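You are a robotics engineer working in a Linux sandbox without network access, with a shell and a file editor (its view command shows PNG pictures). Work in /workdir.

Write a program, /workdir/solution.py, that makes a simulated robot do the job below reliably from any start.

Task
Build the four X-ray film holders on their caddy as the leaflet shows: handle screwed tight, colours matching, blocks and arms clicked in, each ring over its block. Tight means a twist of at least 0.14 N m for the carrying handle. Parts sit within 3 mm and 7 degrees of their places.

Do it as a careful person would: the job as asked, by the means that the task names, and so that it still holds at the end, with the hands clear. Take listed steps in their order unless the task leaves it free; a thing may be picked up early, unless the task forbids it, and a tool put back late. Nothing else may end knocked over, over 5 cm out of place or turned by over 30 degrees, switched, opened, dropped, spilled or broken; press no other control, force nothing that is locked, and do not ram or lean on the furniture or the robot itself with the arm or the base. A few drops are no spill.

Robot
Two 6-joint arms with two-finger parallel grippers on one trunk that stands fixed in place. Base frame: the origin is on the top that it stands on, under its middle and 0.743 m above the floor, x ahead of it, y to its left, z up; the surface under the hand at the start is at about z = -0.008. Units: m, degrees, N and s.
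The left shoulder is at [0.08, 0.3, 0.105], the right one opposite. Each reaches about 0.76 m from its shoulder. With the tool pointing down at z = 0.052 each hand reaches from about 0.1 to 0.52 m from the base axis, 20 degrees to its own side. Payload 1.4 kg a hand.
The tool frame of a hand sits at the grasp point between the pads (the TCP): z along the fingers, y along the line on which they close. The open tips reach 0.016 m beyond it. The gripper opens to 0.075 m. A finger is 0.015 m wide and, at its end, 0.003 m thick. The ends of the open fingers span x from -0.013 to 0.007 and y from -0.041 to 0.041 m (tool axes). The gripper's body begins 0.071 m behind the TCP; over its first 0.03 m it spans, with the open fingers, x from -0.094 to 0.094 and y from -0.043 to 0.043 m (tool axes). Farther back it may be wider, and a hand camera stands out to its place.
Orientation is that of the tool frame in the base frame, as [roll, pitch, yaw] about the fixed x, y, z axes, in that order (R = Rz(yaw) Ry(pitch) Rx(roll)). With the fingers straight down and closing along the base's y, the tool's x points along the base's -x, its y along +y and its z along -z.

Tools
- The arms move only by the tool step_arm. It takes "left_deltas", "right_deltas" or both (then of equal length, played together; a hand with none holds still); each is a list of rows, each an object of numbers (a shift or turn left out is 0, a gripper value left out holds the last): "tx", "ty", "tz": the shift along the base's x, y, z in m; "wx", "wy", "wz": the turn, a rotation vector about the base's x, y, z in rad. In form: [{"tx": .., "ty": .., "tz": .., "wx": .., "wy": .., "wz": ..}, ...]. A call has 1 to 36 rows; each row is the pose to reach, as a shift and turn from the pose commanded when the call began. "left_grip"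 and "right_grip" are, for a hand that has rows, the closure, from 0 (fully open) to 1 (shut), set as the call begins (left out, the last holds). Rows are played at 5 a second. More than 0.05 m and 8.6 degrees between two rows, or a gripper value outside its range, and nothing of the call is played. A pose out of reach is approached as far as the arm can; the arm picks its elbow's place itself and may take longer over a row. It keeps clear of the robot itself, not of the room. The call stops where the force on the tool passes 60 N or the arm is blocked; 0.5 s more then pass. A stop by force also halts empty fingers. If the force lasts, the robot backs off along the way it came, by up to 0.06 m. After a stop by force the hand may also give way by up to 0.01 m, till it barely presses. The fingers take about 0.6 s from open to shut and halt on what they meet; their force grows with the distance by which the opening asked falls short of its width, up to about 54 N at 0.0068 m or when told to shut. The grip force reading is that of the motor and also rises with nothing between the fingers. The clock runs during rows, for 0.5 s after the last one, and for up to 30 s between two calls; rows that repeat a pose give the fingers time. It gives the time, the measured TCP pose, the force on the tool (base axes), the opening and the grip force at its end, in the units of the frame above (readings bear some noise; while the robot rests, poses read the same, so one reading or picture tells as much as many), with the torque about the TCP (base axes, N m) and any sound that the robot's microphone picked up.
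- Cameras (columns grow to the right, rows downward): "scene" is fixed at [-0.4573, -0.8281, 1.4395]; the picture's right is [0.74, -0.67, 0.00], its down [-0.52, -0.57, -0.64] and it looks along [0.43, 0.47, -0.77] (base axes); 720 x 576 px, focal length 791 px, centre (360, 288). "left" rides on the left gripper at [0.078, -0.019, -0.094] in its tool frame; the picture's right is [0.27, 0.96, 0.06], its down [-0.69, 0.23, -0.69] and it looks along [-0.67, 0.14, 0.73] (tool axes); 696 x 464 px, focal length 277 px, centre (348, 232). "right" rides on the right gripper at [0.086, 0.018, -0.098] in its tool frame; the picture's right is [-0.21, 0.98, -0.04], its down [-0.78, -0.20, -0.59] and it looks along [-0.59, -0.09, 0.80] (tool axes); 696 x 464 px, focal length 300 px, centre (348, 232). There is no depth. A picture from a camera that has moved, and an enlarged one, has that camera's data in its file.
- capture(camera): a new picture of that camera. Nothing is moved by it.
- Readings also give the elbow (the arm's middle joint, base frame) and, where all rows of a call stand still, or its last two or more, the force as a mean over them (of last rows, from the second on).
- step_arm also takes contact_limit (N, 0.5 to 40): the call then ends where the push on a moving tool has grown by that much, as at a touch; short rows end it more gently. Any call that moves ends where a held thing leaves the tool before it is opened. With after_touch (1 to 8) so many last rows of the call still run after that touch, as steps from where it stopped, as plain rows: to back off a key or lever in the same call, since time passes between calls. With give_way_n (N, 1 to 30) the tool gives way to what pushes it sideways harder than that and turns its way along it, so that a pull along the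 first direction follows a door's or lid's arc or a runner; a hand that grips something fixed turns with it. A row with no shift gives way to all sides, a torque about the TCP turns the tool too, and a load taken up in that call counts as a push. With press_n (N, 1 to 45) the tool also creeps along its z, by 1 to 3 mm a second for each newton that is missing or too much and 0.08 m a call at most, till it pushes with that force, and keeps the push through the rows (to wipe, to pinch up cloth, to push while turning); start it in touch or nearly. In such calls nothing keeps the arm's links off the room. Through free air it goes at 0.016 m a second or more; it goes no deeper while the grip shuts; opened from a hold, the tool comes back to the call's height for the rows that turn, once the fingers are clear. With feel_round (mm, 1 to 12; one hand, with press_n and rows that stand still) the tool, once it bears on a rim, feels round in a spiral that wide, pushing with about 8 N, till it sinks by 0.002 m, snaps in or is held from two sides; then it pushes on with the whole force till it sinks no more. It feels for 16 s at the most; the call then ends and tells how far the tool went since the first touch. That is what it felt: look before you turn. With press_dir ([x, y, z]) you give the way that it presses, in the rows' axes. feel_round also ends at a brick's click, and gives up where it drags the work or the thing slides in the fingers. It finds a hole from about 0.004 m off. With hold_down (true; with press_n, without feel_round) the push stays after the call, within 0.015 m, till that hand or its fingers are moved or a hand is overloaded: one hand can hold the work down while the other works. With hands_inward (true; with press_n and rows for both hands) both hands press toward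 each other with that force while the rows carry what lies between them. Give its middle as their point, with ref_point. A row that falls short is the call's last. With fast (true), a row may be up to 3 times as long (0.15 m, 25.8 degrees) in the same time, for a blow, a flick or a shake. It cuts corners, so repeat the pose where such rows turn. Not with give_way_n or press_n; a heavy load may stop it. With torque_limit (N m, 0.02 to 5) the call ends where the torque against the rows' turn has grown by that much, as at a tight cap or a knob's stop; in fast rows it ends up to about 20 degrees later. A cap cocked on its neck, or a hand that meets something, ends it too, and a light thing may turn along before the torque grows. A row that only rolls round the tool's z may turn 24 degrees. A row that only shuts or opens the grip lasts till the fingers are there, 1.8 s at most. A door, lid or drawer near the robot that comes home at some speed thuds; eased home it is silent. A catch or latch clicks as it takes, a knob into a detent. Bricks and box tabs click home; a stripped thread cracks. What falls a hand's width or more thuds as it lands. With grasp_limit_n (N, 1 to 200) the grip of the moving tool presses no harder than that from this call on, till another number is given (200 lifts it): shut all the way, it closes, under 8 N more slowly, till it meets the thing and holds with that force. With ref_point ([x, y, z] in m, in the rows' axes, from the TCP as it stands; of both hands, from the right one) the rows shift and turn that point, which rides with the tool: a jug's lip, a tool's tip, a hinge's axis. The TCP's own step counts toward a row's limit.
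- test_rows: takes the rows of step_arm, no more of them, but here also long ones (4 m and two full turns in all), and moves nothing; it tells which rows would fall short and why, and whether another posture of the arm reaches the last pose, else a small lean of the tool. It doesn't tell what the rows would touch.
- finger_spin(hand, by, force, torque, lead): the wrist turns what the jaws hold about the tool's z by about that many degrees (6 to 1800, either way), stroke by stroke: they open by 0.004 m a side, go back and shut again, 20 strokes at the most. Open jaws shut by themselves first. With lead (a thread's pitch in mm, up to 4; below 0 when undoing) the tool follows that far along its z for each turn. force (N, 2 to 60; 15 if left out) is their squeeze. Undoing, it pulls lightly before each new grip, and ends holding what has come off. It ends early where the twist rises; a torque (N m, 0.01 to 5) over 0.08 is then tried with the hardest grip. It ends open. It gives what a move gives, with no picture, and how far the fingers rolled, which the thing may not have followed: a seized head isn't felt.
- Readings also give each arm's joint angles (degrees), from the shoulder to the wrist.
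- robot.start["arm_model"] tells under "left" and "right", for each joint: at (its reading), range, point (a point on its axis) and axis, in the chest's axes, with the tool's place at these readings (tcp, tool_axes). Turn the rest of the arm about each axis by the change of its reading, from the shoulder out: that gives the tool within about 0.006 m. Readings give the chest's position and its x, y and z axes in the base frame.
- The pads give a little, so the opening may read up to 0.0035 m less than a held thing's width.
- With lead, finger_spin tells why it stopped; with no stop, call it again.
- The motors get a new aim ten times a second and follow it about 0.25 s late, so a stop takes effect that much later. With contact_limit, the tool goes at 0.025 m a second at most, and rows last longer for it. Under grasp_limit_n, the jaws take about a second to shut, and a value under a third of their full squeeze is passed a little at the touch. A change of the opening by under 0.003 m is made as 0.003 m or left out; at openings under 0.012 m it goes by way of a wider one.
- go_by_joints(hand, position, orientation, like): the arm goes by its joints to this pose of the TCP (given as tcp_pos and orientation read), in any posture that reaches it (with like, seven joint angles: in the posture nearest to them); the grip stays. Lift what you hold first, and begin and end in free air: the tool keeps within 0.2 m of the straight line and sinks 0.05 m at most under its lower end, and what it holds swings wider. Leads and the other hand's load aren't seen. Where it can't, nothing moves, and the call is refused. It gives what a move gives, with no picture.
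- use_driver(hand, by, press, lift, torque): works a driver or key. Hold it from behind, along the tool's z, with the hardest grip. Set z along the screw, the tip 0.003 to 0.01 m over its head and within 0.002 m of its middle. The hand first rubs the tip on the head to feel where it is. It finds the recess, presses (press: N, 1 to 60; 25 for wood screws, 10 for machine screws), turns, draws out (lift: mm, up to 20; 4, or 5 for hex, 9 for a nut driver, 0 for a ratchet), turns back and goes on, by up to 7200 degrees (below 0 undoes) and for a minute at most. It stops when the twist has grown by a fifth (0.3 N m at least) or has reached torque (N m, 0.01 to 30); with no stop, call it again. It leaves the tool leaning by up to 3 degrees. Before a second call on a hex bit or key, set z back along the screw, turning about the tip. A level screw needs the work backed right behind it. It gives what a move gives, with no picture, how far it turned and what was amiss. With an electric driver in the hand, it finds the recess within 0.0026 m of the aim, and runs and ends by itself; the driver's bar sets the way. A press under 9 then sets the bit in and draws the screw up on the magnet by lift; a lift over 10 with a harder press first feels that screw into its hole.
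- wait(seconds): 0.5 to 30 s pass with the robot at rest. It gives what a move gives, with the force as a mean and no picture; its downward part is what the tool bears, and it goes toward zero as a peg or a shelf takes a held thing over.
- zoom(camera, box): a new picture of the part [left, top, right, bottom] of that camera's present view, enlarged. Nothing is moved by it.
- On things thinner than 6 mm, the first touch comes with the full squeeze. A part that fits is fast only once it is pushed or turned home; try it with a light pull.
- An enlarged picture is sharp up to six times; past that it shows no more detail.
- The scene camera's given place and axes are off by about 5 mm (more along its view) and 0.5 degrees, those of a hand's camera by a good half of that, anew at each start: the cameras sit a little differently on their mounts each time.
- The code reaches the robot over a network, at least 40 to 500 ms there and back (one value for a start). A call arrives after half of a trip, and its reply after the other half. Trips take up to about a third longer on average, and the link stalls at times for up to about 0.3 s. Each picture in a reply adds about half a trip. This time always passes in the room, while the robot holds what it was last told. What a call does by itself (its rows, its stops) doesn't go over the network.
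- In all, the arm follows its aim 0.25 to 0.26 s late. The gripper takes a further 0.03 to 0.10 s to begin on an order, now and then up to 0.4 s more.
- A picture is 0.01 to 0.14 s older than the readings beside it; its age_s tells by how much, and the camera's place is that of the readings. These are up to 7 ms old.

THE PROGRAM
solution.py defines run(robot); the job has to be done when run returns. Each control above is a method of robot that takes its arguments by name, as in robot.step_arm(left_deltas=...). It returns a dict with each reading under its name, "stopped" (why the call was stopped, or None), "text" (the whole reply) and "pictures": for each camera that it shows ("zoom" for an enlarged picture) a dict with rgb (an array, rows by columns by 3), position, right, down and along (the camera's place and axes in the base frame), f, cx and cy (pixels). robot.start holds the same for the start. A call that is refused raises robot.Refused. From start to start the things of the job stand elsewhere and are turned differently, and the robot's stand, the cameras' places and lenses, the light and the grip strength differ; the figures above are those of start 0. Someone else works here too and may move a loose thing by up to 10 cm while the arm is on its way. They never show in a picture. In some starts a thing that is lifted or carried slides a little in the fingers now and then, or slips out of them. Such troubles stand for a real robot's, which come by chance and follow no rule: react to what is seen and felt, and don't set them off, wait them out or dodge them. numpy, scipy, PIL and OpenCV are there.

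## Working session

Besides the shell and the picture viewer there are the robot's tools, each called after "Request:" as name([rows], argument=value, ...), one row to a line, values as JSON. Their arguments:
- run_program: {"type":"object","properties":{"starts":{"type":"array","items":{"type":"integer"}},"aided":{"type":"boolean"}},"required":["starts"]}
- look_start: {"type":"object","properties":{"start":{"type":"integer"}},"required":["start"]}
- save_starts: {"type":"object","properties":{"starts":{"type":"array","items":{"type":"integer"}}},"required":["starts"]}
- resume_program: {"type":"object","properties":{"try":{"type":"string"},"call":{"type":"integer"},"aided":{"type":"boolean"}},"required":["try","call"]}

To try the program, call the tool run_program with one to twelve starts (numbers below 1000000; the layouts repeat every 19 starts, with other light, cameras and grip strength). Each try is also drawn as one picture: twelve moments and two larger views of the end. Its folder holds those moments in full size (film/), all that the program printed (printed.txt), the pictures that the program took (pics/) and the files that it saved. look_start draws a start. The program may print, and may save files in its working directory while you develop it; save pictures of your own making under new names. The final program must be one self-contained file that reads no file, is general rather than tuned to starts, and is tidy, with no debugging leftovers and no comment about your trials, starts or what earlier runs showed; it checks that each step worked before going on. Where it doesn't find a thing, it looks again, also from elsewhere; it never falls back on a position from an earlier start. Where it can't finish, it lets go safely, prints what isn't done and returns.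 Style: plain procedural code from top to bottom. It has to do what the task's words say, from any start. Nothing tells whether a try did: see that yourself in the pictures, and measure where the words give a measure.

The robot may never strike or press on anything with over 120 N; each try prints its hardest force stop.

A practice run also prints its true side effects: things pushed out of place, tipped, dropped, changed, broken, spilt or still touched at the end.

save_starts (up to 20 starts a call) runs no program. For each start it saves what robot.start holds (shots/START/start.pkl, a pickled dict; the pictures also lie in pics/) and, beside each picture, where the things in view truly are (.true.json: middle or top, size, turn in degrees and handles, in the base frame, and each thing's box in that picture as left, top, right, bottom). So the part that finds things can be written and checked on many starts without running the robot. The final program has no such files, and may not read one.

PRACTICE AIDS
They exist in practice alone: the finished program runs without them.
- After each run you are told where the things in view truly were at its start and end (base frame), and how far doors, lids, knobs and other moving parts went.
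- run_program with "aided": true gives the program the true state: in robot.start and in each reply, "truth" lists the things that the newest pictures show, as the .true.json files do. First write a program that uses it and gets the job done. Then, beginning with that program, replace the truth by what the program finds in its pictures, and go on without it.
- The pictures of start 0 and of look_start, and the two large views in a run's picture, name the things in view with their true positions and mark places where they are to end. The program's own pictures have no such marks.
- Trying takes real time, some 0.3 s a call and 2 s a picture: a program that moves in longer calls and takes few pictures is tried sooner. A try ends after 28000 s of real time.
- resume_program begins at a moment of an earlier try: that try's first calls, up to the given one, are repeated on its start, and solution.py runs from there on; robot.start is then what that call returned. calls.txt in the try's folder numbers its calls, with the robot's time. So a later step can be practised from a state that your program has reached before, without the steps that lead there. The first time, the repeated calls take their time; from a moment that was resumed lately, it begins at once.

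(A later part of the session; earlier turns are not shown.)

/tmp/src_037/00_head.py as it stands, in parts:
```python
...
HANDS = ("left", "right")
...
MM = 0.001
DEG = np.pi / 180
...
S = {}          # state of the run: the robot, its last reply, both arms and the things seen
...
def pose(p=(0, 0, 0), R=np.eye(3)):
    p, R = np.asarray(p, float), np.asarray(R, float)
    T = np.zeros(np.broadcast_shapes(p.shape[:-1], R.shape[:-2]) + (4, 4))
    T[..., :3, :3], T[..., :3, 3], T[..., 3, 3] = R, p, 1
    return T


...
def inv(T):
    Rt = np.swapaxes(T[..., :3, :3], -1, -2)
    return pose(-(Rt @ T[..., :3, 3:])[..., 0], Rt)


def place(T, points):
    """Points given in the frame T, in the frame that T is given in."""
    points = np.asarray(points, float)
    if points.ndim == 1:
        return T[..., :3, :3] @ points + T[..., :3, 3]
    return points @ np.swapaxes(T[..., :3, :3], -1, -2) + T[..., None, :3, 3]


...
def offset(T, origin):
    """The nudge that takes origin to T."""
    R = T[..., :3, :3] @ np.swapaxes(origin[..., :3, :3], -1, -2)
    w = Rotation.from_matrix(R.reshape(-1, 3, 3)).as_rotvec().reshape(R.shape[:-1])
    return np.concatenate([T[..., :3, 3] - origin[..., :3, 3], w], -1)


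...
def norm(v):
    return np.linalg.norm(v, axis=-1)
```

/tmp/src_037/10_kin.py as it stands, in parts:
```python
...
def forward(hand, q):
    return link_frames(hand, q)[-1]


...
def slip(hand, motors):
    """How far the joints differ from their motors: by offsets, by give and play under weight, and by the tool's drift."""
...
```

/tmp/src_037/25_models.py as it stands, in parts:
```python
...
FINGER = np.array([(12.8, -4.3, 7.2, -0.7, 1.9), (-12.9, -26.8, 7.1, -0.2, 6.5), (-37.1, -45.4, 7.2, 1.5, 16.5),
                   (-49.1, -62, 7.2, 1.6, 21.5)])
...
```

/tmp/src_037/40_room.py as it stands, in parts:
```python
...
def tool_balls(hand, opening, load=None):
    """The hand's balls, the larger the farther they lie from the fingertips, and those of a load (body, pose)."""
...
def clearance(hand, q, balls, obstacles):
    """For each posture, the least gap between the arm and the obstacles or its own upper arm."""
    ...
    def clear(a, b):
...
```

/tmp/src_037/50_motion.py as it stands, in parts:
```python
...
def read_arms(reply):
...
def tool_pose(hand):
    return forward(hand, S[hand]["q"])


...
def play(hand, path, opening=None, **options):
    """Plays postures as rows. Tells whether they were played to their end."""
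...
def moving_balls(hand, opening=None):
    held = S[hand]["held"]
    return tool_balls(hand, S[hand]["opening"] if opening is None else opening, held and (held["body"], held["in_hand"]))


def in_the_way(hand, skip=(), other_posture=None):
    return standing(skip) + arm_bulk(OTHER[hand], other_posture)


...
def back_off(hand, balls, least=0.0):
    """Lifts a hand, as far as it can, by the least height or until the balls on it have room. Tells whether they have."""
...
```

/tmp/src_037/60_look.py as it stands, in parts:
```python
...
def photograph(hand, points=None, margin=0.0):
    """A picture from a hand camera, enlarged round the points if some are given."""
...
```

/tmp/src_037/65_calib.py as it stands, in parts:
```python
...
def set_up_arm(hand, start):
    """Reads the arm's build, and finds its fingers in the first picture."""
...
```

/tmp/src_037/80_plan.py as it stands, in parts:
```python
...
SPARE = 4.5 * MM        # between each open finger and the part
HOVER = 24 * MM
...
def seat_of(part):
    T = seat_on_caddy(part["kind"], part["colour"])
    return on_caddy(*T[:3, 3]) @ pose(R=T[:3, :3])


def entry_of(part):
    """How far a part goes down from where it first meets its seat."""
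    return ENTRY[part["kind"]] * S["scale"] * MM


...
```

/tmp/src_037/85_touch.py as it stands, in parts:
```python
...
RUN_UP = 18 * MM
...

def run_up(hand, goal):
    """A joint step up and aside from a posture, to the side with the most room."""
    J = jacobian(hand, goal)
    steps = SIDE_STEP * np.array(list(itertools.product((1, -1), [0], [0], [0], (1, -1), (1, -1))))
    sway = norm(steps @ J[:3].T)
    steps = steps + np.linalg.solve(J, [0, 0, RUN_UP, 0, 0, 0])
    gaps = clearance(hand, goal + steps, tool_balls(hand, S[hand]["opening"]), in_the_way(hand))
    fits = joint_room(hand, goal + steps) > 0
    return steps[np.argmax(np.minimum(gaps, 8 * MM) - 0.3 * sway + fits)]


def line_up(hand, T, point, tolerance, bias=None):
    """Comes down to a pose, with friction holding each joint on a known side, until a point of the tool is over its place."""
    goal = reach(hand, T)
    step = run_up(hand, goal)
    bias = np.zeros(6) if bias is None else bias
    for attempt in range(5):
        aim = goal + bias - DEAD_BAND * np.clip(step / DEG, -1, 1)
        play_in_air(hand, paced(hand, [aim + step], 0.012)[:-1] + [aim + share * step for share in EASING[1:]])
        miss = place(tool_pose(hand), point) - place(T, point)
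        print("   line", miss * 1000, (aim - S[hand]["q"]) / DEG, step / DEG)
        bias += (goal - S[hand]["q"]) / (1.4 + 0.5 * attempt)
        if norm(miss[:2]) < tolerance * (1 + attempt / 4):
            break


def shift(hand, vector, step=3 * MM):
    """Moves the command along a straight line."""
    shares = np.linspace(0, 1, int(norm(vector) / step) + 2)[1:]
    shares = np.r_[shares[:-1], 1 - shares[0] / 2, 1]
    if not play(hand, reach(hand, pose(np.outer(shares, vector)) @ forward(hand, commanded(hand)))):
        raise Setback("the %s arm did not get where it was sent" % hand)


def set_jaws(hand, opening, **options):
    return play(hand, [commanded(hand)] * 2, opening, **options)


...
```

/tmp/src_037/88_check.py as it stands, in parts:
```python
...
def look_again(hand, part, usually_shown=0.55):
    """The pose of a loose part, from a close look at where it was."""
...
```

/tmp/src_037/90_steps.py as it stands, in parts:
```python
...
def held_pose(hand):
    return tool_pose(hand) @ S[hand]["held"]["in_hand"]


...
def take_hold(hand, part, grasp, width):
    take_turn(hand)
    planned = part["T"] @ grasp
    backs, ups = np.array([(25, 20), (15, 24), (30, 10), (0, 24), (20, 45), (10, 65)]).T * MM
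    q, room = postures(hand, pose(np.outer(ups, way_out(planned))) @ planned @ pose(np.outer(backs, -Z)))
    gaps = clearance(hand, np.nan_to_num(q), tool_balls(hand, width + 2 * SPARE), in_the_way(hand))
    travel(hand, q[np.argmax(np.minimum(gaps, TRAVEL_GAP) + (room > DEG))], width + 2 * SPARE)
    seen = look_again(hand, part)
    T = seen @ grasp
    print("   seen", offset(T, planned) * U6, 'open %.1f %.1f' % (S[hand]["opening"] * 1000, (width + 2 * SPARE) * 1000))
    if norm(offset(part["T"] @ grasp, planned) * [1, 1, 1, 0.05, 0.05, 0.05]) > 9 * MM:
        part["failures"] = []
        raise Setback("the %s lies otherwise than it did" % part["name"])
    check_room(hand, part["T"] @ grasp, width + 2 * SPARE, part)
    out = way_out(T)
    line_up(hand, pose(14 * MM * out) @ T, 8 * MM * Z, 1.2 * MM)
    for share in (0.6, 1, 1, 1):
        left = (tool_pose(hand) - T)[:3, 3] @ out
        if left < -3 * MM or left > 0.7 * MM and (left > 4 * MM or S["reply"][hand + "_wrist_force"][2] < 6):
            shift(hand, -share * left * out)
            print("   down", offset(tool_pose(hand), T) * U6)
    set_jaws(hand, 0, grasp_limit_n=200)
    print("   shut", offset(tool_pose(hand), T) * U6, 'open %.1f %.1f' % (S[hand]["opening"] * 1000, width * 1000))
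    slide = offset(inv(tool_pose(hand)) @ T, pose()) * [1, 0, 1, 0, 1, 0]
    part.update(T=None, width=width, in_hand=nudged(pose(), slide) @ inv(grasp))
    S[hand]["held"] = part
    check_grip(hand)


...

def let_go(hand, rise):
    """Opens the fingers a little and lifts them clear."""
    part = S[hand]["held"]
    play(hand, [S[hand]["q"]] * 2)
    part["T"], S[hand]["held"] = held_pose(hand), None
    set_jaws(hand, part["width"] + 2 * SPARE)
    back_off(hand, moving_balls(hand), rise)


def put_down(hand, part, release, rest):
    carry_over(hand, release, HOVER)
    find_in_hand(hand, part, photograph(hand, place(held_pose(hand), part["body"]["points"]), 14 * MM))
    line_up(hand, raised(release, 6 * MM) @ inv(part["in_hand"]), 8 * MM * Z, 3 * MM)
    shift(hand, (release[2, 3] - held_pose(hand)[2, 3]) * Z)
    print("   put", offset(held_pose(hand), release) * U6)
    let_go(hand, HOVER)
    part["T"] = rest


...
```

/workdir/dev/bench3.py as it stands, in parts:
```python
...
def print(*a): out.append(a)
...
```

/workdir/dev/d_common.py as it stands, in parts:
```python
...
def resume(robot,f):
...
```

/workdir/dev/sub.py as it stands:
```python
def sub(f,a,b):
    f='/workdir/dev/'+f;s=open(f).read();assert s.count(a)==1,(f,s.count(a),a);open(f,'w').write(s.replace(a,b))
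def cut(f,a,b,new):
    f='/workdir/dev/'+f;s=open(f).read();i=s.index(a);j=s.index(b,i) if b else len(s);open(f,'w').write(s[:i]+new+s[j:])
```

View /tmp/m.png

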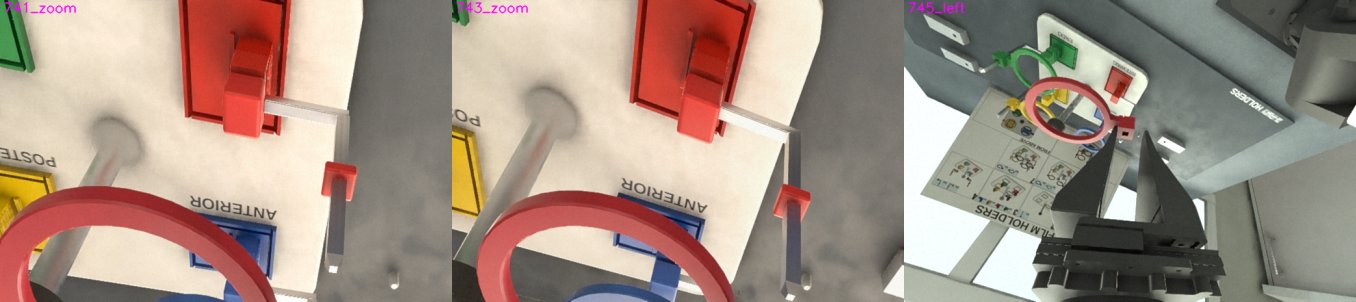

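```bash
cd /workdir/dev; grep -n -A12 "def ring_solids" src/25_models.py; grep -n -A4 "^FINGER" src/25_models.py; grep -n -A8 "def finger_solids" src/25_models.py; python3 - <<'EOF'
import pickle,glob,numpy as np,collections
exec(open('/workdir/dev/dv.py').read())
rows=[]
for f in sorted(glob.glob('/workdir/runs/03[0-7]_start*/cams.pkl')+glob.glob('/workdir/runs/02[6-9]_start*/cams.pkl')):
    try: c=pickle.load(open(f,'rb'))
    except Exception as e: continue
    last={}
    for n in sorted(c):
        if len(c[n])>4 and c[n][4] and 'ring' in c[n][4][0]: last[c[n][4][0]]=(n,c[n][4][1])
    for name,(n,ih) in last.items():
        G=inv(ih);radial=abs(G[0,1])>.7
        tips=place(G,np.array([[x,y,FINGER[0,0]] for x in FINGER[0,1:3] for y in (-8,8)])*MM)*1000
        inner=tips[tips[:,0]<0] if radial else tips
        rows.append((f.split('/')[3],name,radial,inner[:,2].min(),np.arcsin(G[2,0])/DEG))
print(len(rows),sum(r[2] for r in rows))
for r in sorted([r for r in rows if r[2]],key=lambda r:r[3])[:14]: print(r[0],r[1],'%.1f %.0f'%r[3:])
print([r for r in rows if '204' in r[0]])
print(np.percentile([r[3] for r in rows if r[2]],[5,25,50,75,95]))
EOF
python3 - <<'EOF'
import cv2,glob
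d='/workdir/runs/037_start204/pics/'
a=cv2.imread(d+'745_left.png')[130:260,240:420]
import os
fs=sorted(glob.glob(d+'*_left.png'));i=fs.index(d+'745_left.png')
ims=[cv2.resize(cv2.imread(f)[130:260,250:410],None,fx=3,fy=3,interpolation=cv2.INTER_CUBIC) for f in (fs[i-1],fs[i],fs[i+2])]
cv2.imwrite('/tmp/m.png',cv2.hconcat(ims))
EOF
```

```text
34:def ring_solids(colour):
35-    middle, angles = -POST_OUT - CRANK, np.linspace(0, 2 * np.pi, 33)
36-    wall = [[(middle + r * np.cos(a), r * np.sin(a), z) for r in (28, 34) for a in pair for z in (0, 5)]
37-            for pair in zip(angles, angles[1:])]
38-    return [(colour, points) for points in [square(0, 6.9, (0, 13.7)), box((middle + 32, -6), (-6, 6), (0, 5))] + wall]
39-
40-
41-def handle_solids():
42-    return [("steel", lathe([(11, 0), (11, 3.5), (7.5, 9.4)], 96)), ("steel", lathe([(5.2, 8), (5.2, 116)])),
43-            ("dark", lathe([(12, 115.5), (14, 117.5), (14, 130), (12, 132)]))]
44-
45-
46-def caddy_solids():
12:FINGER = np.array([(12.8, -4.3, 7.2, -0.7, 1.9), (-12.9, -26.8, 7.1, -0.2, 6.5), (-37.1, -45.4, 7.2, 1.5, 16.5),
13-                   (-49.1, -62, 7.2, 1.6, 21.5)])
14-
15-
16-def block_solids(colour):
65:def finger_solids(opening):
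66-    sections = [[box((back, front), (side * (opening / 2 + inner), side * (opening / 2 + outer)), (z,))
67-                 for z, back, front, inner, outer in FINGER] for side in (1, -1)]
68-    return ([("dark", np.r_[a, b]) for finger in sections for a, b in zip(finger, finger[1:])]
69-            + [("unseen", box((-95, 9), (side * opening / 2, side * (opening / 2 + 29)), (-70, -47))) for side in (1, -1)]
70-            + [("unseen", box((-93, 12), (-48, 48), (-90, -59)))])
71-
72-
73-def bulk(*boxes):
223 67
030_start26 yellow ring 7.0 -38
031_start45 yellow ring 7.2 -38
032_start48 blue ring 7.3 -16
031_start33 red ring 7.3 -23
030_start15 blue ring 7.3 -30
037_start203 blue ring 7.4 -22
037_start203 yellow ring 7.4 -15
037_start51 yellow ring 7.4 -23
032_start50 blue ring 7.4 -23
037_start51 green ring 7.5 -23
037_start200 blue ring 7.5 -15
037_start200 red ring 7.5 -15
029_start10 blue ring 7.5 -22
029_start7 green ring 7.5 -23
[('037_start204', 'yellow ring', np.False_, np.float64(2.4524248553436325), np.float64(-21.917510296031086)), ('037_start204', 'blue ring', np.False_, np.float64(2.0018236494421613), np.float64(-22.307277276759873)), ('037_start204', 'green ring', np.False_, np.float64(2.160003636826722), np.float64(-15.470118377632833)), ('037_start204', 'red ring', np.False_, np.float64(2.2949256783545513), np.float64(-31.717479564594235))]
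[ 7.28  7.58  7.86  8.78 10.59]
```

View /tmp/m.png

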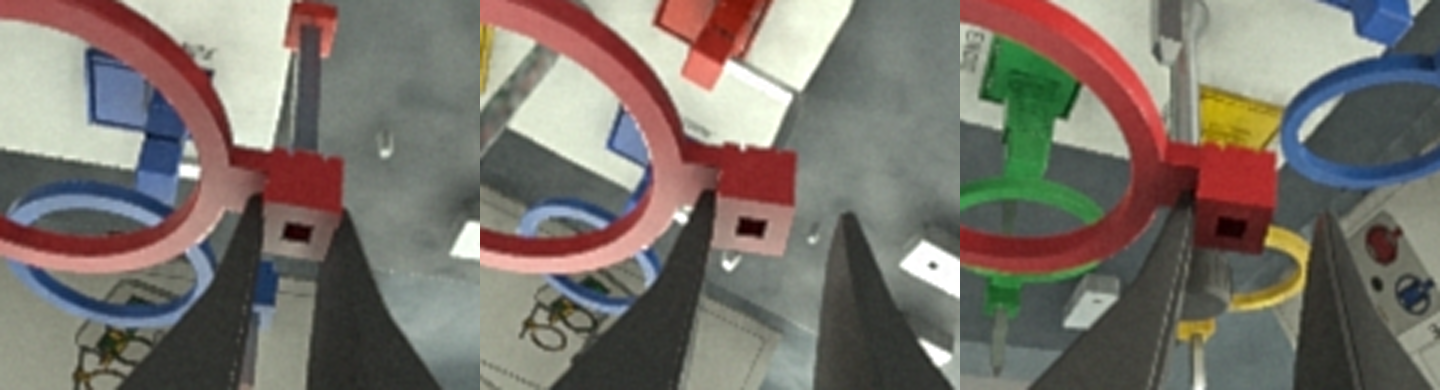

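```bash
cd /workdir/dev && python3 - <<'EOF'
import pickle,glob,numpy as np,collections
exec(open('/workdir/dev/dv.py').read())
s0=pickle.load(open('/workdir/shots/0/start.pkl','rb'));S['scale']=1
for h in HANDS: set_up_arm(h,s0)
rows=[]
for f in sorted(glob.glob('/workdir/runs/03[0-27]_start*/rec.pkl')):
    rec=pickle.load(open(f,'rb'));c=pickle.load(open(f.replace('rec.pkl','cams.pkl'),'rb'))
    for a,b in zip(rec,rec[1:]):
        if a[1]==b[1] and a[7]>7 and a[5]>.003 and b[6] is not None and b[6]<.99 and b[0]==a[0]+1:
            n=max(k for k in c if k<a[0]);name=c[n][4][0] if c[n][4] else '?'
            d=(inv(forward(a[1],a[3]))@forward(b[1],b[3]))[:3,3]*1000
            if name!='handle': rows.append((abs(d[1]),f.split('/')[3],b[0],name,d.round(1),a[4][:3]))
print(len(rows),np.percentile([r[0] for r in rows],[50,90,99]))
for r in sorted(rows,key=lambda r:-r[0])[:12]: print(*r[1:])
EOF
```

```text
901 [ 0.1   0.79 25.27]
032_start52 459 ? [-38.  -52.3   6.5] [-2.   2.5 -3.7]
032_start44 364 ? [ -0.9 -51.   37.6] [ 2.1 -0.7  2.7]
032_start42 567 ? [  3.7 -43.3  14.4] [ 1.1 -6.4  1.7]
032_start40 89 ? [ -1.  -40.2  -5.4] [ 0.3 -0.5 -1.2]
032_start52 595 ? [14.8 35.2 12.9] [-3.2  0.7 -1.1]
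032_start52 653 ? [ 12.5 -30.2 -37.6] [-3.   0.9 -3. ]
032_start44 578 ? [ -9.4  28.7 -14.1] [-6.  -2.7 -5.2]
032_start44 622 ? [18.3 27.3  0.4] [2.7 0.4 0.9]
032_start46 99 ? [-14.1 -25.6  -1. ] [ 0.8  1.5 -2. ]
032_start42 719 ? [-50.   25.3  -7.5] [-6.6 -2.8 -3.3]
032_start42 122 ? [ -2.3 -24.2  -2.2] [0.6 1.2 0.2]
032_start48 101 ? [ -1.7 -23.6   4.8] [ 3.2 -0.7  1.3]
```

```bash
cd /workdir/dev && ./show 3 0.65 037_start214 243 263 265; python3 - <<'EOF'
import pickle,glob,numpy as np,collections
exec(open('/workdir/dev/dv.py').read())
rec=pickle.load(open('/workdir/runs/037_start214/rec.pkl','rb'))
for r in rec:
    if 241<=r[0]<=260: print(r[0],r[2]/DEG,(r[2]-r[3])/DEG,r[4])
S.update(pickle.load(open(glob.glob('/workdir/runs/037_start214/S_0240*')[0],'rb')))
print(S['left']['limits']/DEG,S['left']['drift']*1000,S['left']['offsets']/DEG)
for n,t in S['things'].items():
    if t['T'] is not None and norm(t['T'][:2,3]-[.17,.47])<.2: print(n,t['T'][:3,3]*1000)
for r in rec:
    if r[0] in(244,245,251,258):
        q=r[3]+slip('left',r[3]);T=forward('left',q);print(r[0],q/DEG,T[:3,3]*1000,T[:3,0],T[:3,2],{n:round(clearance('left',q[None],tool_balls('left',.022),[(t['body'],t['T'])])[0]*1000,1) for n,t in S['things'].items() if n in('left foot','red ring','table','blue block')},clearance('left',q[None],tool_balls('left',.022),[])*1000)
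EOF
./lg 037_start24 222 231
```

```text
241 [-15.26  -6.31 -10.95  66.    -2.72  -0.44] [-0.06 -0.53  0.17  0.02  0.1  -0.14] [ 4.3   1.1   5.2   0.02  0.08 -0.07]
242 [39.92 22.55 14.3  76.98  8.49 44.12] [0.22 0.85 0.13 0.29 0.31 0.4 ] [-2.7  -3.3  -0.2   0.08 -0.06  0.04]
244 [39.46 23.99 21.53 69.52 10.32 43.4 ] [ 0.15  1.83  1.05 -2.69  0.33 -0.1 ] [ 2.4  -0.2   7.3  -0.11 -0.02  0.02]
245 [39.78 25.17 21.79 68.02 10.22 43.57] [ 0.2   2.54  1.55 -4.29  0.31  0.04] [ 3.1  -0.3  10.5  -0.11 -0.09  0.  ]
247 [39.85 22.   19.13 74.11  9.9  43.66] [ 0.26 -0.41 -0.66  0.63  0.03  0.2 ] [-0.4  -0.4  -1.7   0.07 -0.04  0.03]
248 [39.9  22.02 18.86 74.76  9.97 43.68] [ 0.12 -0.36 -0.88  0.89  0.08  0.18] [ 0.2   0.4  -1.3   0.05 -0.01  0.03]
249 [42.68 18.37 16.83 73.98  5.81 46.74] [ 0.29 -0.91 -0.26 -0.5  -0.4   0.25] [ 0.3   0.6  -1.2   0.03  0.05 -0.02]
251 [42.42 19.08 24.03 66.58  5.91 46.91] [-0.22  0.98  1.67 -3.45  0.2  -0.07] [ 3.1   2.3   9.7  -0.13 -0.03  0.  ]
252 [42.47 19.66 24.74 64.54  5.71 47.1 ] [ 0.01  1.81  1.93 -4.86 -0.25  0.03] [ 3.6   1.8  12.2  -0.13 -0.02  0.01]
254 [42.72 17.33 21.59 71.36  6.11 47.21] [ 0.2  -0.34 -0.69  0.75  0.01  0.12] [-1.3  -0.8  -1.9   0.06 -0.04  0.05]
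255 [42.83 17.35 21.26 71.94  6.17 47.31] [ 0.21 -0.32 -0.26  0.48  0.04  0.29] [-0.3  -0.9  -1.6   0.05 -0.02  0.04]
256 [39.54 23.86 13.82 77.32  9.18 43.88] [-0.43  0.72 -0.61  0.75  0.58 -0.54] [-3.2  -2.2  -0.9  -0.04 -0.11  0.02]
258 [39.41 23.88 21.88 69.28 10.5  43.13] [ 0.12  1.05  1.58 -3.6   0.21 -0.2 ] [ 4.1   2.7   7.9  -0.06 -0.02  0.01]
259 [39.7  24.51 22.53 67.13 10.31 43.23] [ 0.45  2.03  1.77 -5.15 -0.23  0.15] [ 5.5  -0.2  10.9  -0.09 -0.04  0.07]
[[-125.  -88.  -62.  -88.  -75. -118.]
 [ 125.  118.   85.   88.   75.  118.]] [28.96  3.36 -2.18] [ 0.49  0.27  1.53  5.91 -1.88 -0.  ]
blue block [173.29 467.76  10.68]
red ring [209.26 416.95  -1.02]
244 [36.91 27.83 15.34 79.86  6.75 40.84] [197.27 462.01  36.47] [-0.87  0.17  0.46] [-0.49 -0.24 -0.84] {'left foot': np.float64(30.0), 'table': np.float64(30.0), 'blue block': np.float64(2.3), 'red ring': np.float64(25.9)} [30.]
245 [37.18 28.28 15.09 79.98  6.64 40.88] [197.   462.62  35.53] [-0.87  0.16  0.46] [-0.49 -0.24 -0.84] {'left foot': np.float64(30.0), 'table': np.float64(30.0), 'blue block': np.float64(2.1), 'red ring': np.float64(25.2)} [30.]
251 [39.91 23.63 17.78 77.09  2.59 43.95] [195.79 461.74  36.49] [-0.93  0.14  0.35] [-0.38 -0.28 -0.88] {'left foot': np.float64(30.0), 'table': np.float64(30.0), 'blue block': np.float64(1.9), 'red ring': np.float64(26.1)} [30.]
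258 [36.9  28.49 15.11 80.59  6.99 40.7 ] [195.49 461.37  36.77] [-0.86  0.17  0.48] [-0.5  -0.24 -0.83] {'left foot': np.float64(30.0), 'table': np.float64(30.0), 'blue block': np.float64(1.9), 'red ring': np.float64(25.5)} [30.]
222 The yellow block has clicked in.
222 begin blue block
222 plan left w13 lean -25>+42 tbl(26,-18,t25) [0.3 3.3|0.3 0.0]
226 fit ['blue block'] 0.97 0.00 [174.34 470.52 11.34] up [ 0.28 -0.95 -0.1 ]
226 seen [-2.96 0.4 -0.44 0.54 2.21 -0.22] open 22.3 21.9
227 line [-1.72 -3.04 10.73] [-0.3 1.43 1.17 -2.88 0.87 -0.33] [ 1.06 -1.97 -1.62 3.59 -1.72 1.67]
229 sync left
229 SETBACK the left arm did not get where it was sent
230 plan left w13 lean -13>+46 tbl(22,35,t36) [1.0 3.7|0.5 0.0]
```

View /tmp/m.png

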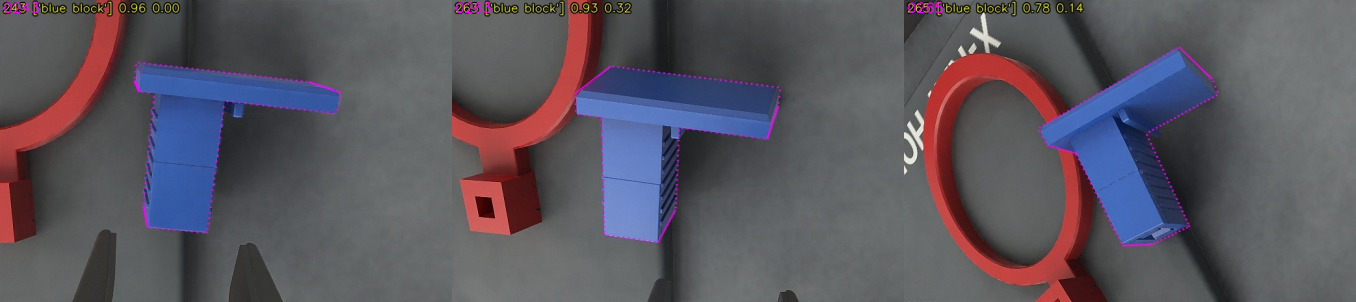

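```bash
cd /workdir/dev && python3 - <<'EOF'
from sub import *
s=open('src/85_touch.py').read()
if 'def run_up(hand, goal):' in s:
    sub('src/85_touch.py','def run_up(hand, goal):','def run_up(hand, goal, up):')
    sub('src/85_touch.py','np.linalg.solve(J, [0, 0, RUN_UP, 0, 0, 0])','np.linalg.solve(J, np.r_[RUN_UP * up, 0, 0, 0])')
    sub('src/85_touch.py','def line_up(hand, T, point, tolerance, bias=None):','def line_up(hand, T, point, tolerance, bias=None, up=Z):')
    sub('src/85_touch.py','step = run_up(hand, goal)','step = run_up(hand, goal, up)')
    sub('src/90_steps.py','line_up(hand, pose(14 * MM * out) @ T, 8 * MM * Z, 1.2 * MM)','line_up(hand, pose(14 * MM * out) @ T, 8 * MM * Z, 1.2 * MM, up=out)')
EOF
diff -r src /tmp/src_037 | grep -c '^<'
python3 - <<'EOF'
import pickle,glob,numpy as np,collections
exec(open('/workdir/dev/dv.py').read())
s0=pickle.load(open('/workdir/shots/0/start.pkl','rb'));S['scale']=1
for h in HANDS: set_up_arm(h,s0)
rows=[]
for f in sorted(glob.glob('/workdir/runs/03[017]_start*/rec.pkl')):
    rec=pickle.load(open(f,'rb'));c=pickle.load(open(f.replace('rec.pkl','cams.pkl'),'rb'))
    for a,b in zip(rec,rec[1:]):
        if a[1]==b[1] and a[7]>7 and a[5]>.003 and b[6] is not None and b[6]<.99 and b[0]==a[0]+1:
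            n=max(k for k in c if k<a[0]);name=c[n][4][0] if c[n][4] else '?'
            d=(inv(forward(a[1],a[3]))@forward(b[1],b[3]))[:3,3]*1000
            if name!='handle': rows.append((abs(d[1]),f.split('/')[3],b[0],name,d.round(1),a[4][:3],c[n][4] and abs(c[n][4][1][1,0])>.7))
print(len(rows),np.percentile([r[0] for r in rows],[50,90,99]))
for r in sorted(rows,key=lambda r:-r[0])[:10]: print(*r[1:])
print()
for r in sorted([r for r in rows if 'ring' in r[3]],key=lambda r:-r[0])[:6]: print(*r[1:])
EOF
```

```text
5
743 [0.1  0.41 3.01]
030_start31 536 blue ring [ 0.1 -4.6 -0.3] [ 1.9 -0.1  1.9] False
031_start38 309 blue block [-0.1 -4.1 -0.6] [-0.9  0.2  0.4] True
037_start204 683 red ring [-0.   4.1 -0.2] [0.9 0.4 0.2] True
031_start33 514 red arm [ 0.3 -3.9 -0.3] [ 1.5 -0.4  1.2] True
037_start51 539 red arm [ 0.1  3.2 -0.2] [ 0.2 -1.1  0.3] False
031_start45 419 yellow block [ 0.3 -3.2 -0.1] [-0.1 -1.5  0.5] True
031_start34 717 red ring [ 0.   3.1 -0.5] [-0.2 -0.4  0.5] True
030_start28 276 yellow block [-0.1 -3.  -0.1] [-3.5 -0.2 -0.6] True
030_start28 417 blue arm [-0.2  3.  -0.1] [-0.8  0.5  1.4] True
031_start29 610 blue ring [-0.8  2.9 -0.4] [-0.3  0.1  0.8] True

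030_start31 536 blue ring [ 0.1 -4.6 -0.3] [ 1.9 -0.1  1.9] False
037_start204 683 red ring [-0.   4.1 -0.2] [0.9 0.4 0.2] True
031_start34 717 red ring [ 0.   3.1 -0.5] [-0.2 -0.4  0.5] True
031_start29 610 blue ring [-0.8  2.9 -0.4] [-0.3  0.1  0.8] True
037_start49 657 red ring [ 0.4  2.8 -0.2] [ 1.1 -1.6  1.1] True
031_start29 655 red ring [-0.   2.2 -0.1] [-1.4  1.1  0.6] True
```

```bash
cd /workdir/dev && ls ../runs/037_start204/S_06* ; cat d_tail.py; cat > d_cling.py <<'EOF'
def main(robot):
    resume(robot,'037_start204/S_0650*');h='left'
    rec=pickle.load(open('/workdir/runs/037_start204/rec.pkl','rb'))
    S[h]['command']=[r for r in rec if r[0]==682][0][2];read_arms(robot.start)
    T0=tool_pose(h)
    for w in (22,27,32,37,42):
        set_jaws(h,w*MM);print(w,(inv(T0)@tool_pose(h))[:3,3]*1000,S['reply'][h+'_wrist_force']);photograph(h)
    shift(h,.05*Z,6*MM);photograph(h)
EOF
./mk d_cling.py
```

```text
../runs/037_start204/S_0607_blue_ring.pkl
../runs/037_start204/S_0607_green_ring.pkl
../runs/037_start204/S_0624_green_ring.pkl
../runs/037_start204/S_0650_green_ring.pkl
../runs/037_start204/S_0650_red_ring.pkl
../runs/037_start204/S_0685_red_ring.pkl
_run=globals().get('main') or run
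def run(robot):
    try: _run(robot)
    except Exception: print(traceback.format_exc(limit=-3));builtins.print('CRASH')
```

Request:
resume_program(try="037_start204", call=682, aided=true)

```text
start 204: the program ran to its end; ended at 1303 s after 12 calls; force stops 0; side effects: none; picture: runs/038_start204/film.png
truly, at the start (base frame, m): blue aiming ring middle [0.425, 0.431, 0.006], turned 158.0 degrees; yellow aiming ring middle [0.443, -0.314, 0.007], turned -93.0 degrees; red aiming ring middle [0.242, 0.356, 0.009], turned 179.0 degrees; green aiming ring middle [0.192, -0.341, 0.009], turned 179.0 degrees; carrying handle middle [0.354, 0.217, 0.066], turned 68.0 degrees; blue bite block middle [0.179, 0.192, 0.014], turned 33.0 degrees; blue aiming arm middle [0.4, 0.277, 0.056], turned -2.0 degrees; yellow bite block middle [0.371, -0.282, 0.018], turned 89.0 degrees; yellow aiming arm middle [0.314, -0.291, 0.01], turned 171.0 degrees; red bite block middle [0.163, 0.253, 0.018], turned 90.0 degrees; red aiming arm middle [0.301, 0.275, 0.01], turned 31.0 degrees; green bite block middle [0.216, -0.204, 0.018], turned 54.0 degrees; green aiming arm middle [0.287, -0.212, 0.01], turned -27.0 degrees; holder caddy middle [0.298, 0.06, 0.015], turned -92.0 degrees; film holder work board middle [0.297, 0.033, 0.006], turned -92.0 degrees; leaflet middle [0.557, 0.016, 0.128], turned -92.0 degrees
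truly, at the end (base frame, m): blue aiming ring middle [0.344, 0.121, 0.1], turned 88.0 degrees; yellow aiming ring middle [0.341, -0.003, 0.1], turned -94.0 degrees; red aiming ring middle [0.254, 0.124, 0.1], turned 89.0 degrees; green aiming ring middle [0.251, -0.001, 0.1], turned -91.0 degrees; carrying handle middle [0.298, 0.06, 0.079], turned 100.0 degrees; blue bite block middle [0.344, 0.112, 0.032], turned -92.0 degrees; blue aiming arm middle [0.345, 0.138, 0.086], turned -92.0 degrees; yellow bite block middle [0.341, 0.006, 0.032], turned -92.0 degrees; yellow aiming arm middle [0.34, -0.02, 0.086], turned -94.0 degrees; red bite block middle [0.254, 0.114, 0.032], turned -91.0 degrees; red aiming arm middle [0.255, 0.14, 0.086], turned -91.0 degrees; green bite block middle [0.251, 0.009, 0.032], turned -92.0 degrees; green aiming arm middle [0.251, -0.017, 0.086], turned -91.0 degrees; holder caddy middle [0.298, 0.06, 0.015], turned -92.0 degrees; film holder work board middle [0.297, 0.033, 0.006], turned -92.0 degrees; leaflet middle [0.557, 0.016, 0.128], turned -92.0 degrees
```

```bash
cd /workdir/dev && ./fin; d=$(ls -d ../runs/038* | tail -1); cat $d/log.txt; python3 - <<EOF
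import cv2,glob
fs=sorted(glob.glob('$d/pics/*_left.png'))[-6:]
ims=[cv2.resize(cv2.imread(f)[110:270,220:440],None,fx=2,fy=2,interpolation=cv2.INTER_CUBIC) for f in fs]
cv2.imwrite('/tmp/m.png',cv2.vconcat([cv2.hconcat(ims[:3]),cv2.hconcat(ims[3:])]))
EOF
```

```text
unused globals set()
2298 lines, longest 133
1200 1295 651 22 [ 0.05  3.73 -0.07] [-0.2, 0.6, 0.3]
1203 1296 653 27 [ 0.59  5.69 -0.27] [1.5, 1.4, 1.5]
1205 1297 655 32 [-0.01  4.31 -0.78] [-0.3, 0.6, -0.2]
1206 1299 657 37 [ 0.45  2.62 -1.09] [0.3, 0.1, 0.7]
1207 1300 659 42 [ 0.36  2.04 -0.97] [0.9, 0.5, 0.5]
```

View /tmp/m.png

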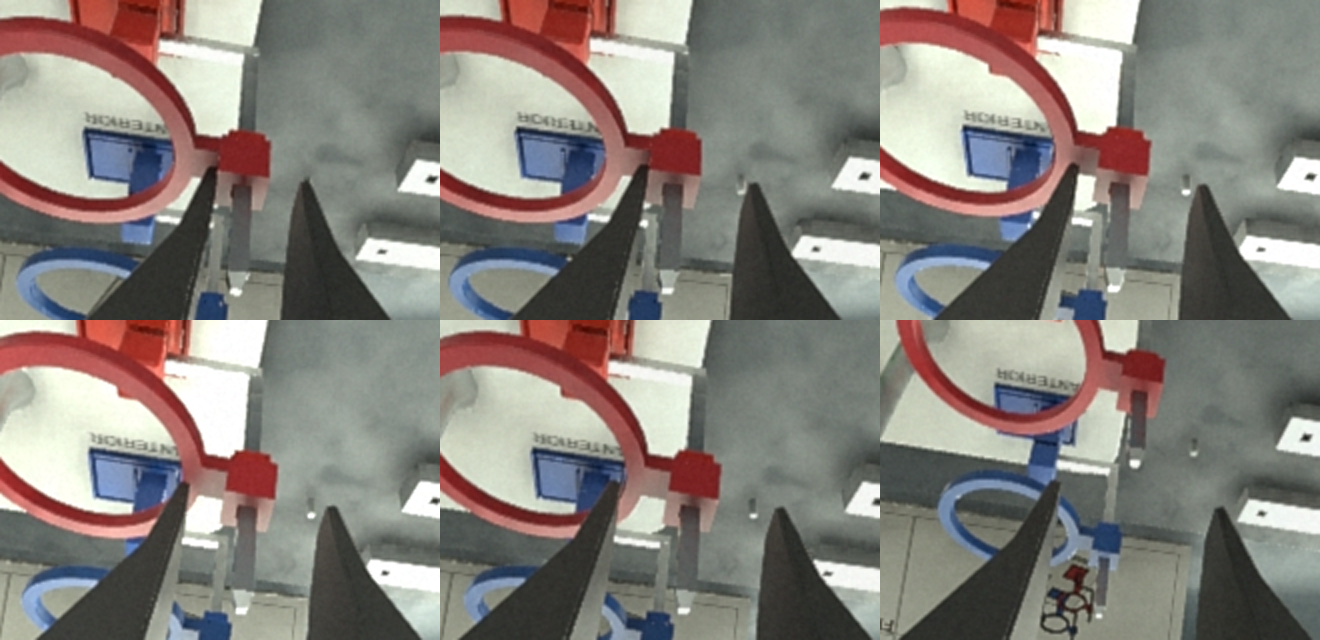

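```bash
cd /workdir/dev && python3 - <<'EOF'
from sub import *
cut('src/90_steps.py','def let_go','def put_down','''def let_go(hand, rise):
    """Opens the fingers a little and lifts them clear."""
    part = S[hand]["held"]
    play(hand, [S[hand]["q"]] * 2)
    part["T"], S[hand]["held"] = held_pose(hand), None
    before, wide = tool_pose(hand), part["width"] + 6 * SPARE
    set_jaws(hand, part["width"] + 2 * SPARE)
    if part["kind"] == "ring" and abs((inv(before) @ tool_pose(hand))[1, 3]) > 2 * MM:
        # The hand was dragged aside, so a fingertip has caught at the collar and could lift the ring along.
        if clearance(hand, S[hand]["q"][None], tool_balls(hand, wide), in_the_way(hand, [part["name"]]))[0] > 0:
            print("   wide")
            set_jaws(hand, wide)
    back_off(hand, moving_balls(hand), rise)


''')
EOF
cat > d_cling.py <<'EOF'
def main(robot):
    resume(robot,'037_start204/S_0650_red*');h='left'
    rec=pickle.load(open('/workdir/runs/037_start204/rec.pkl','rb'));c=pickle.load(open('/workdir/runs/037_start204/cams.pkl','rb'))
    S[h]['command']=[r for r in rec if r[0]==682][0][2];read_arms(robot.start)
    p=S['things']['red ring'];p.update(T=None,in_hand=c[678][4][1],width=.0132);S[h]['held']=p
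    let_go(h,entry_of(p)+HOVER);p['T']=seat_of(p);look_again(h,p,.4);print(offset(p['T'],seat_of(p))*U6)
EOF
./mk d_cling.py
```

```text
(no output)
```

Request:
resume_program(try="037_start204", call=682, aided=true)

```text
start 204: the program ran to its end; ended at 1301 s after 5 calls; force stops 0; side effects: none; picture: runs/039_start204/film.png
truly, at the start (base frame, m): blue aiming ring middle [0.425, 0.431, 0.006], turned 158.0 degrees; yellow aiming ring middle [0.443, -0.314, 0.007], turned -93.0 degrees; red aiming ring middle [0.242, 0.356, 0.009], turned 179.0 degrees; green aiming ring middle [0.192, -0.341, 0.009], turned 179.0 degrees; carrying handle middle [0.354, 0.217, 0.066], turned 68.0 degrees; blue bite block middle [0.179, 0.192, 0.014], turned 33.0 degrees; blue aiming arm middle [0.4, 0.277, 0.056], turned -2.0 degrees; yellow bite block middle [0.371, -0.282, 0.018], turned 89.0 degrees; yellow aiming arm middle [0.314, -0.291, 0.01], turned 171.0 degrees; red bite block middle [0.163, 0.253, 0.018], turned 90.0 degrees; red aiming arm middle [0.301, 0.275, 0.01], turned 31.0 degrees; green bite block middle [0.216, -0.204, 0.018], turned 54.0 degrees; green aiming arm middle [0.287, -0.212, 0.01], turned -27.0 degrees; holder caddy middle [0.298, 0.06, 0.015], turned -92.0 degrees; film holder work board middle [0.297, 0.033, 0.006], turned -92.0 degrees; leaflet middle [0.557, 0.016, 0.128], turned -92.0 degrees
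truly, at the end (base frame, m): blue aiming ring middle [0.344, 0.121, 0.1], turned 88.0 degrees; yellow aiming ring middle [0.341, -0.003, 0.1], turned -94.0 degrees; red aiming ring middle [0.254, 0.124, 0.1], turned 89.0 degrees; green aiming ring middle [0.251, -0.001, 0.1], turned -91.0 degrees; carrying handle middle [0.298, 0.06, 0.079], turned 100.0 degrees; blue bite block middle [0.344, 0.112, 0.032], turned -92.0 degrees; blue aiming arm middle [0.345, 0.138, 0.086], turned -92.0 degrees; yellow bite block middle [0.341, 0.006, 0.032], turned -92.0 degrees; yellow aiming arm middle [0.34, -0.02, 0.086], turned -94.0 degrees; red bite block middle [0.254, 0.114, 0.032], turned -91.0 degrees; red aiming arm middle [0.255, 0.14, 0.086], turned -91.0 degrees; green bite block middle [0.251, 0.009, 0.032], turned -92.0 degrees; green aiming arm middle [0.251, -0.017, 0.086], turned -91.0 degrees; holder caddy middle [0.298, 0.06, 0.015], turned -92.0 degrees; film holder work board middle [0.297, 0.033, 0.006], turned -92.0 degrees; leaflet middle [0.557, 0.016, 0.128], turned -92.0 degrees
```

```bash
cd /workdir/dev && ./fin; d=$(ls -d ../runs/039* | tail -1); cat $d/log.txt; rm -rf /tmp/src_040; cp -r src /tmp/src_040; grep -n '#' ../solution.py | grep -v -- '------' | cut -c1-170; grep -n "print(" ../solution.py | cut -c1-150; md5sum ../solution.py
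```

```text
unused globals set()
2303 lines, longest 133
   8 1296 652    wide
  12 1300 655   fit ['red ring'] 0.99 0.00 [253.38 158.53  94.32] up [ 0.04 -0.    1.  ]
  12 1300 655 [-1.75 -0.24  0.26  2.45 -0.2   0.23]
20:S = {}          # state of the run: the robot, its last reply, both arms and the things seen
251:# Sections of a finger: z, back and front x, inner and outer y counted from the jaw's face.
435:    # Seen at a flat angle, the top of a ring mirrors the room and loses its colour.
537:FAR = 30 * MM           # gaps are not told apart beyond this
947:# Rows: drift of the tool and tilt of the arm's foot, nudge of the camera, joint offsets, joint give per metre of lever.
1212:                # Seen along its axis, a ring looks the same either way up.
1312:AHEAD = np.array([0.32, 0, 0.015])       # the middle of what both arms reach
1458:SPARE = 4.5 * MM        # between each open finger and the part
1465:PINCHES = ((0.5, 3, 0), (1.5, 7, 0.1), (4, 9.5, 0.4), (-2, 9.5, 0.4))       # x and z on the pads, and a cost
1724:STIFFNESS = np.array([80, 80, 80, 10, 10, 10])       # N m per radian
1971:        # The hand was dragged aside, so a fingertip has caught at the collar and could lift the ring along.
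2014:            # This low, the handle's foot mirrors the caddy and a block merges with its pocket.
2029:        # In a light grip the ring can tilt to suit its rod.
2054:TIGHT = 0.14         # N m
2055:SCREW_PUSH = 5       # N
718:            print("Refused:", refusal)
876:            print(setback)
2245:                print(setback)
2278:            print("Trying again because", setback)
2288:        print("The", name, {"handle": "is screwed tight.", "ring": "rests on its collar."}.get(part["kind"], "has clicked in."))
2297:        print("Gave up because", setback)
2298:        print("Not fitted:", ", ".join(ORDER[len(mounted_parts()):]))
2303:            print(setback)
8d4a65e0bc03cb628752d61346db811a  ../solution.py
```

```bash
cd /workdir/dev && ./fin && md5sum ../solution.py && ls -d ../runs/04* 2>/dev/null
```

```text
unused globals set()
2303 lines, longest 133
8d4a65e0bc03cb628752d61346db811a  ../solution.py
```

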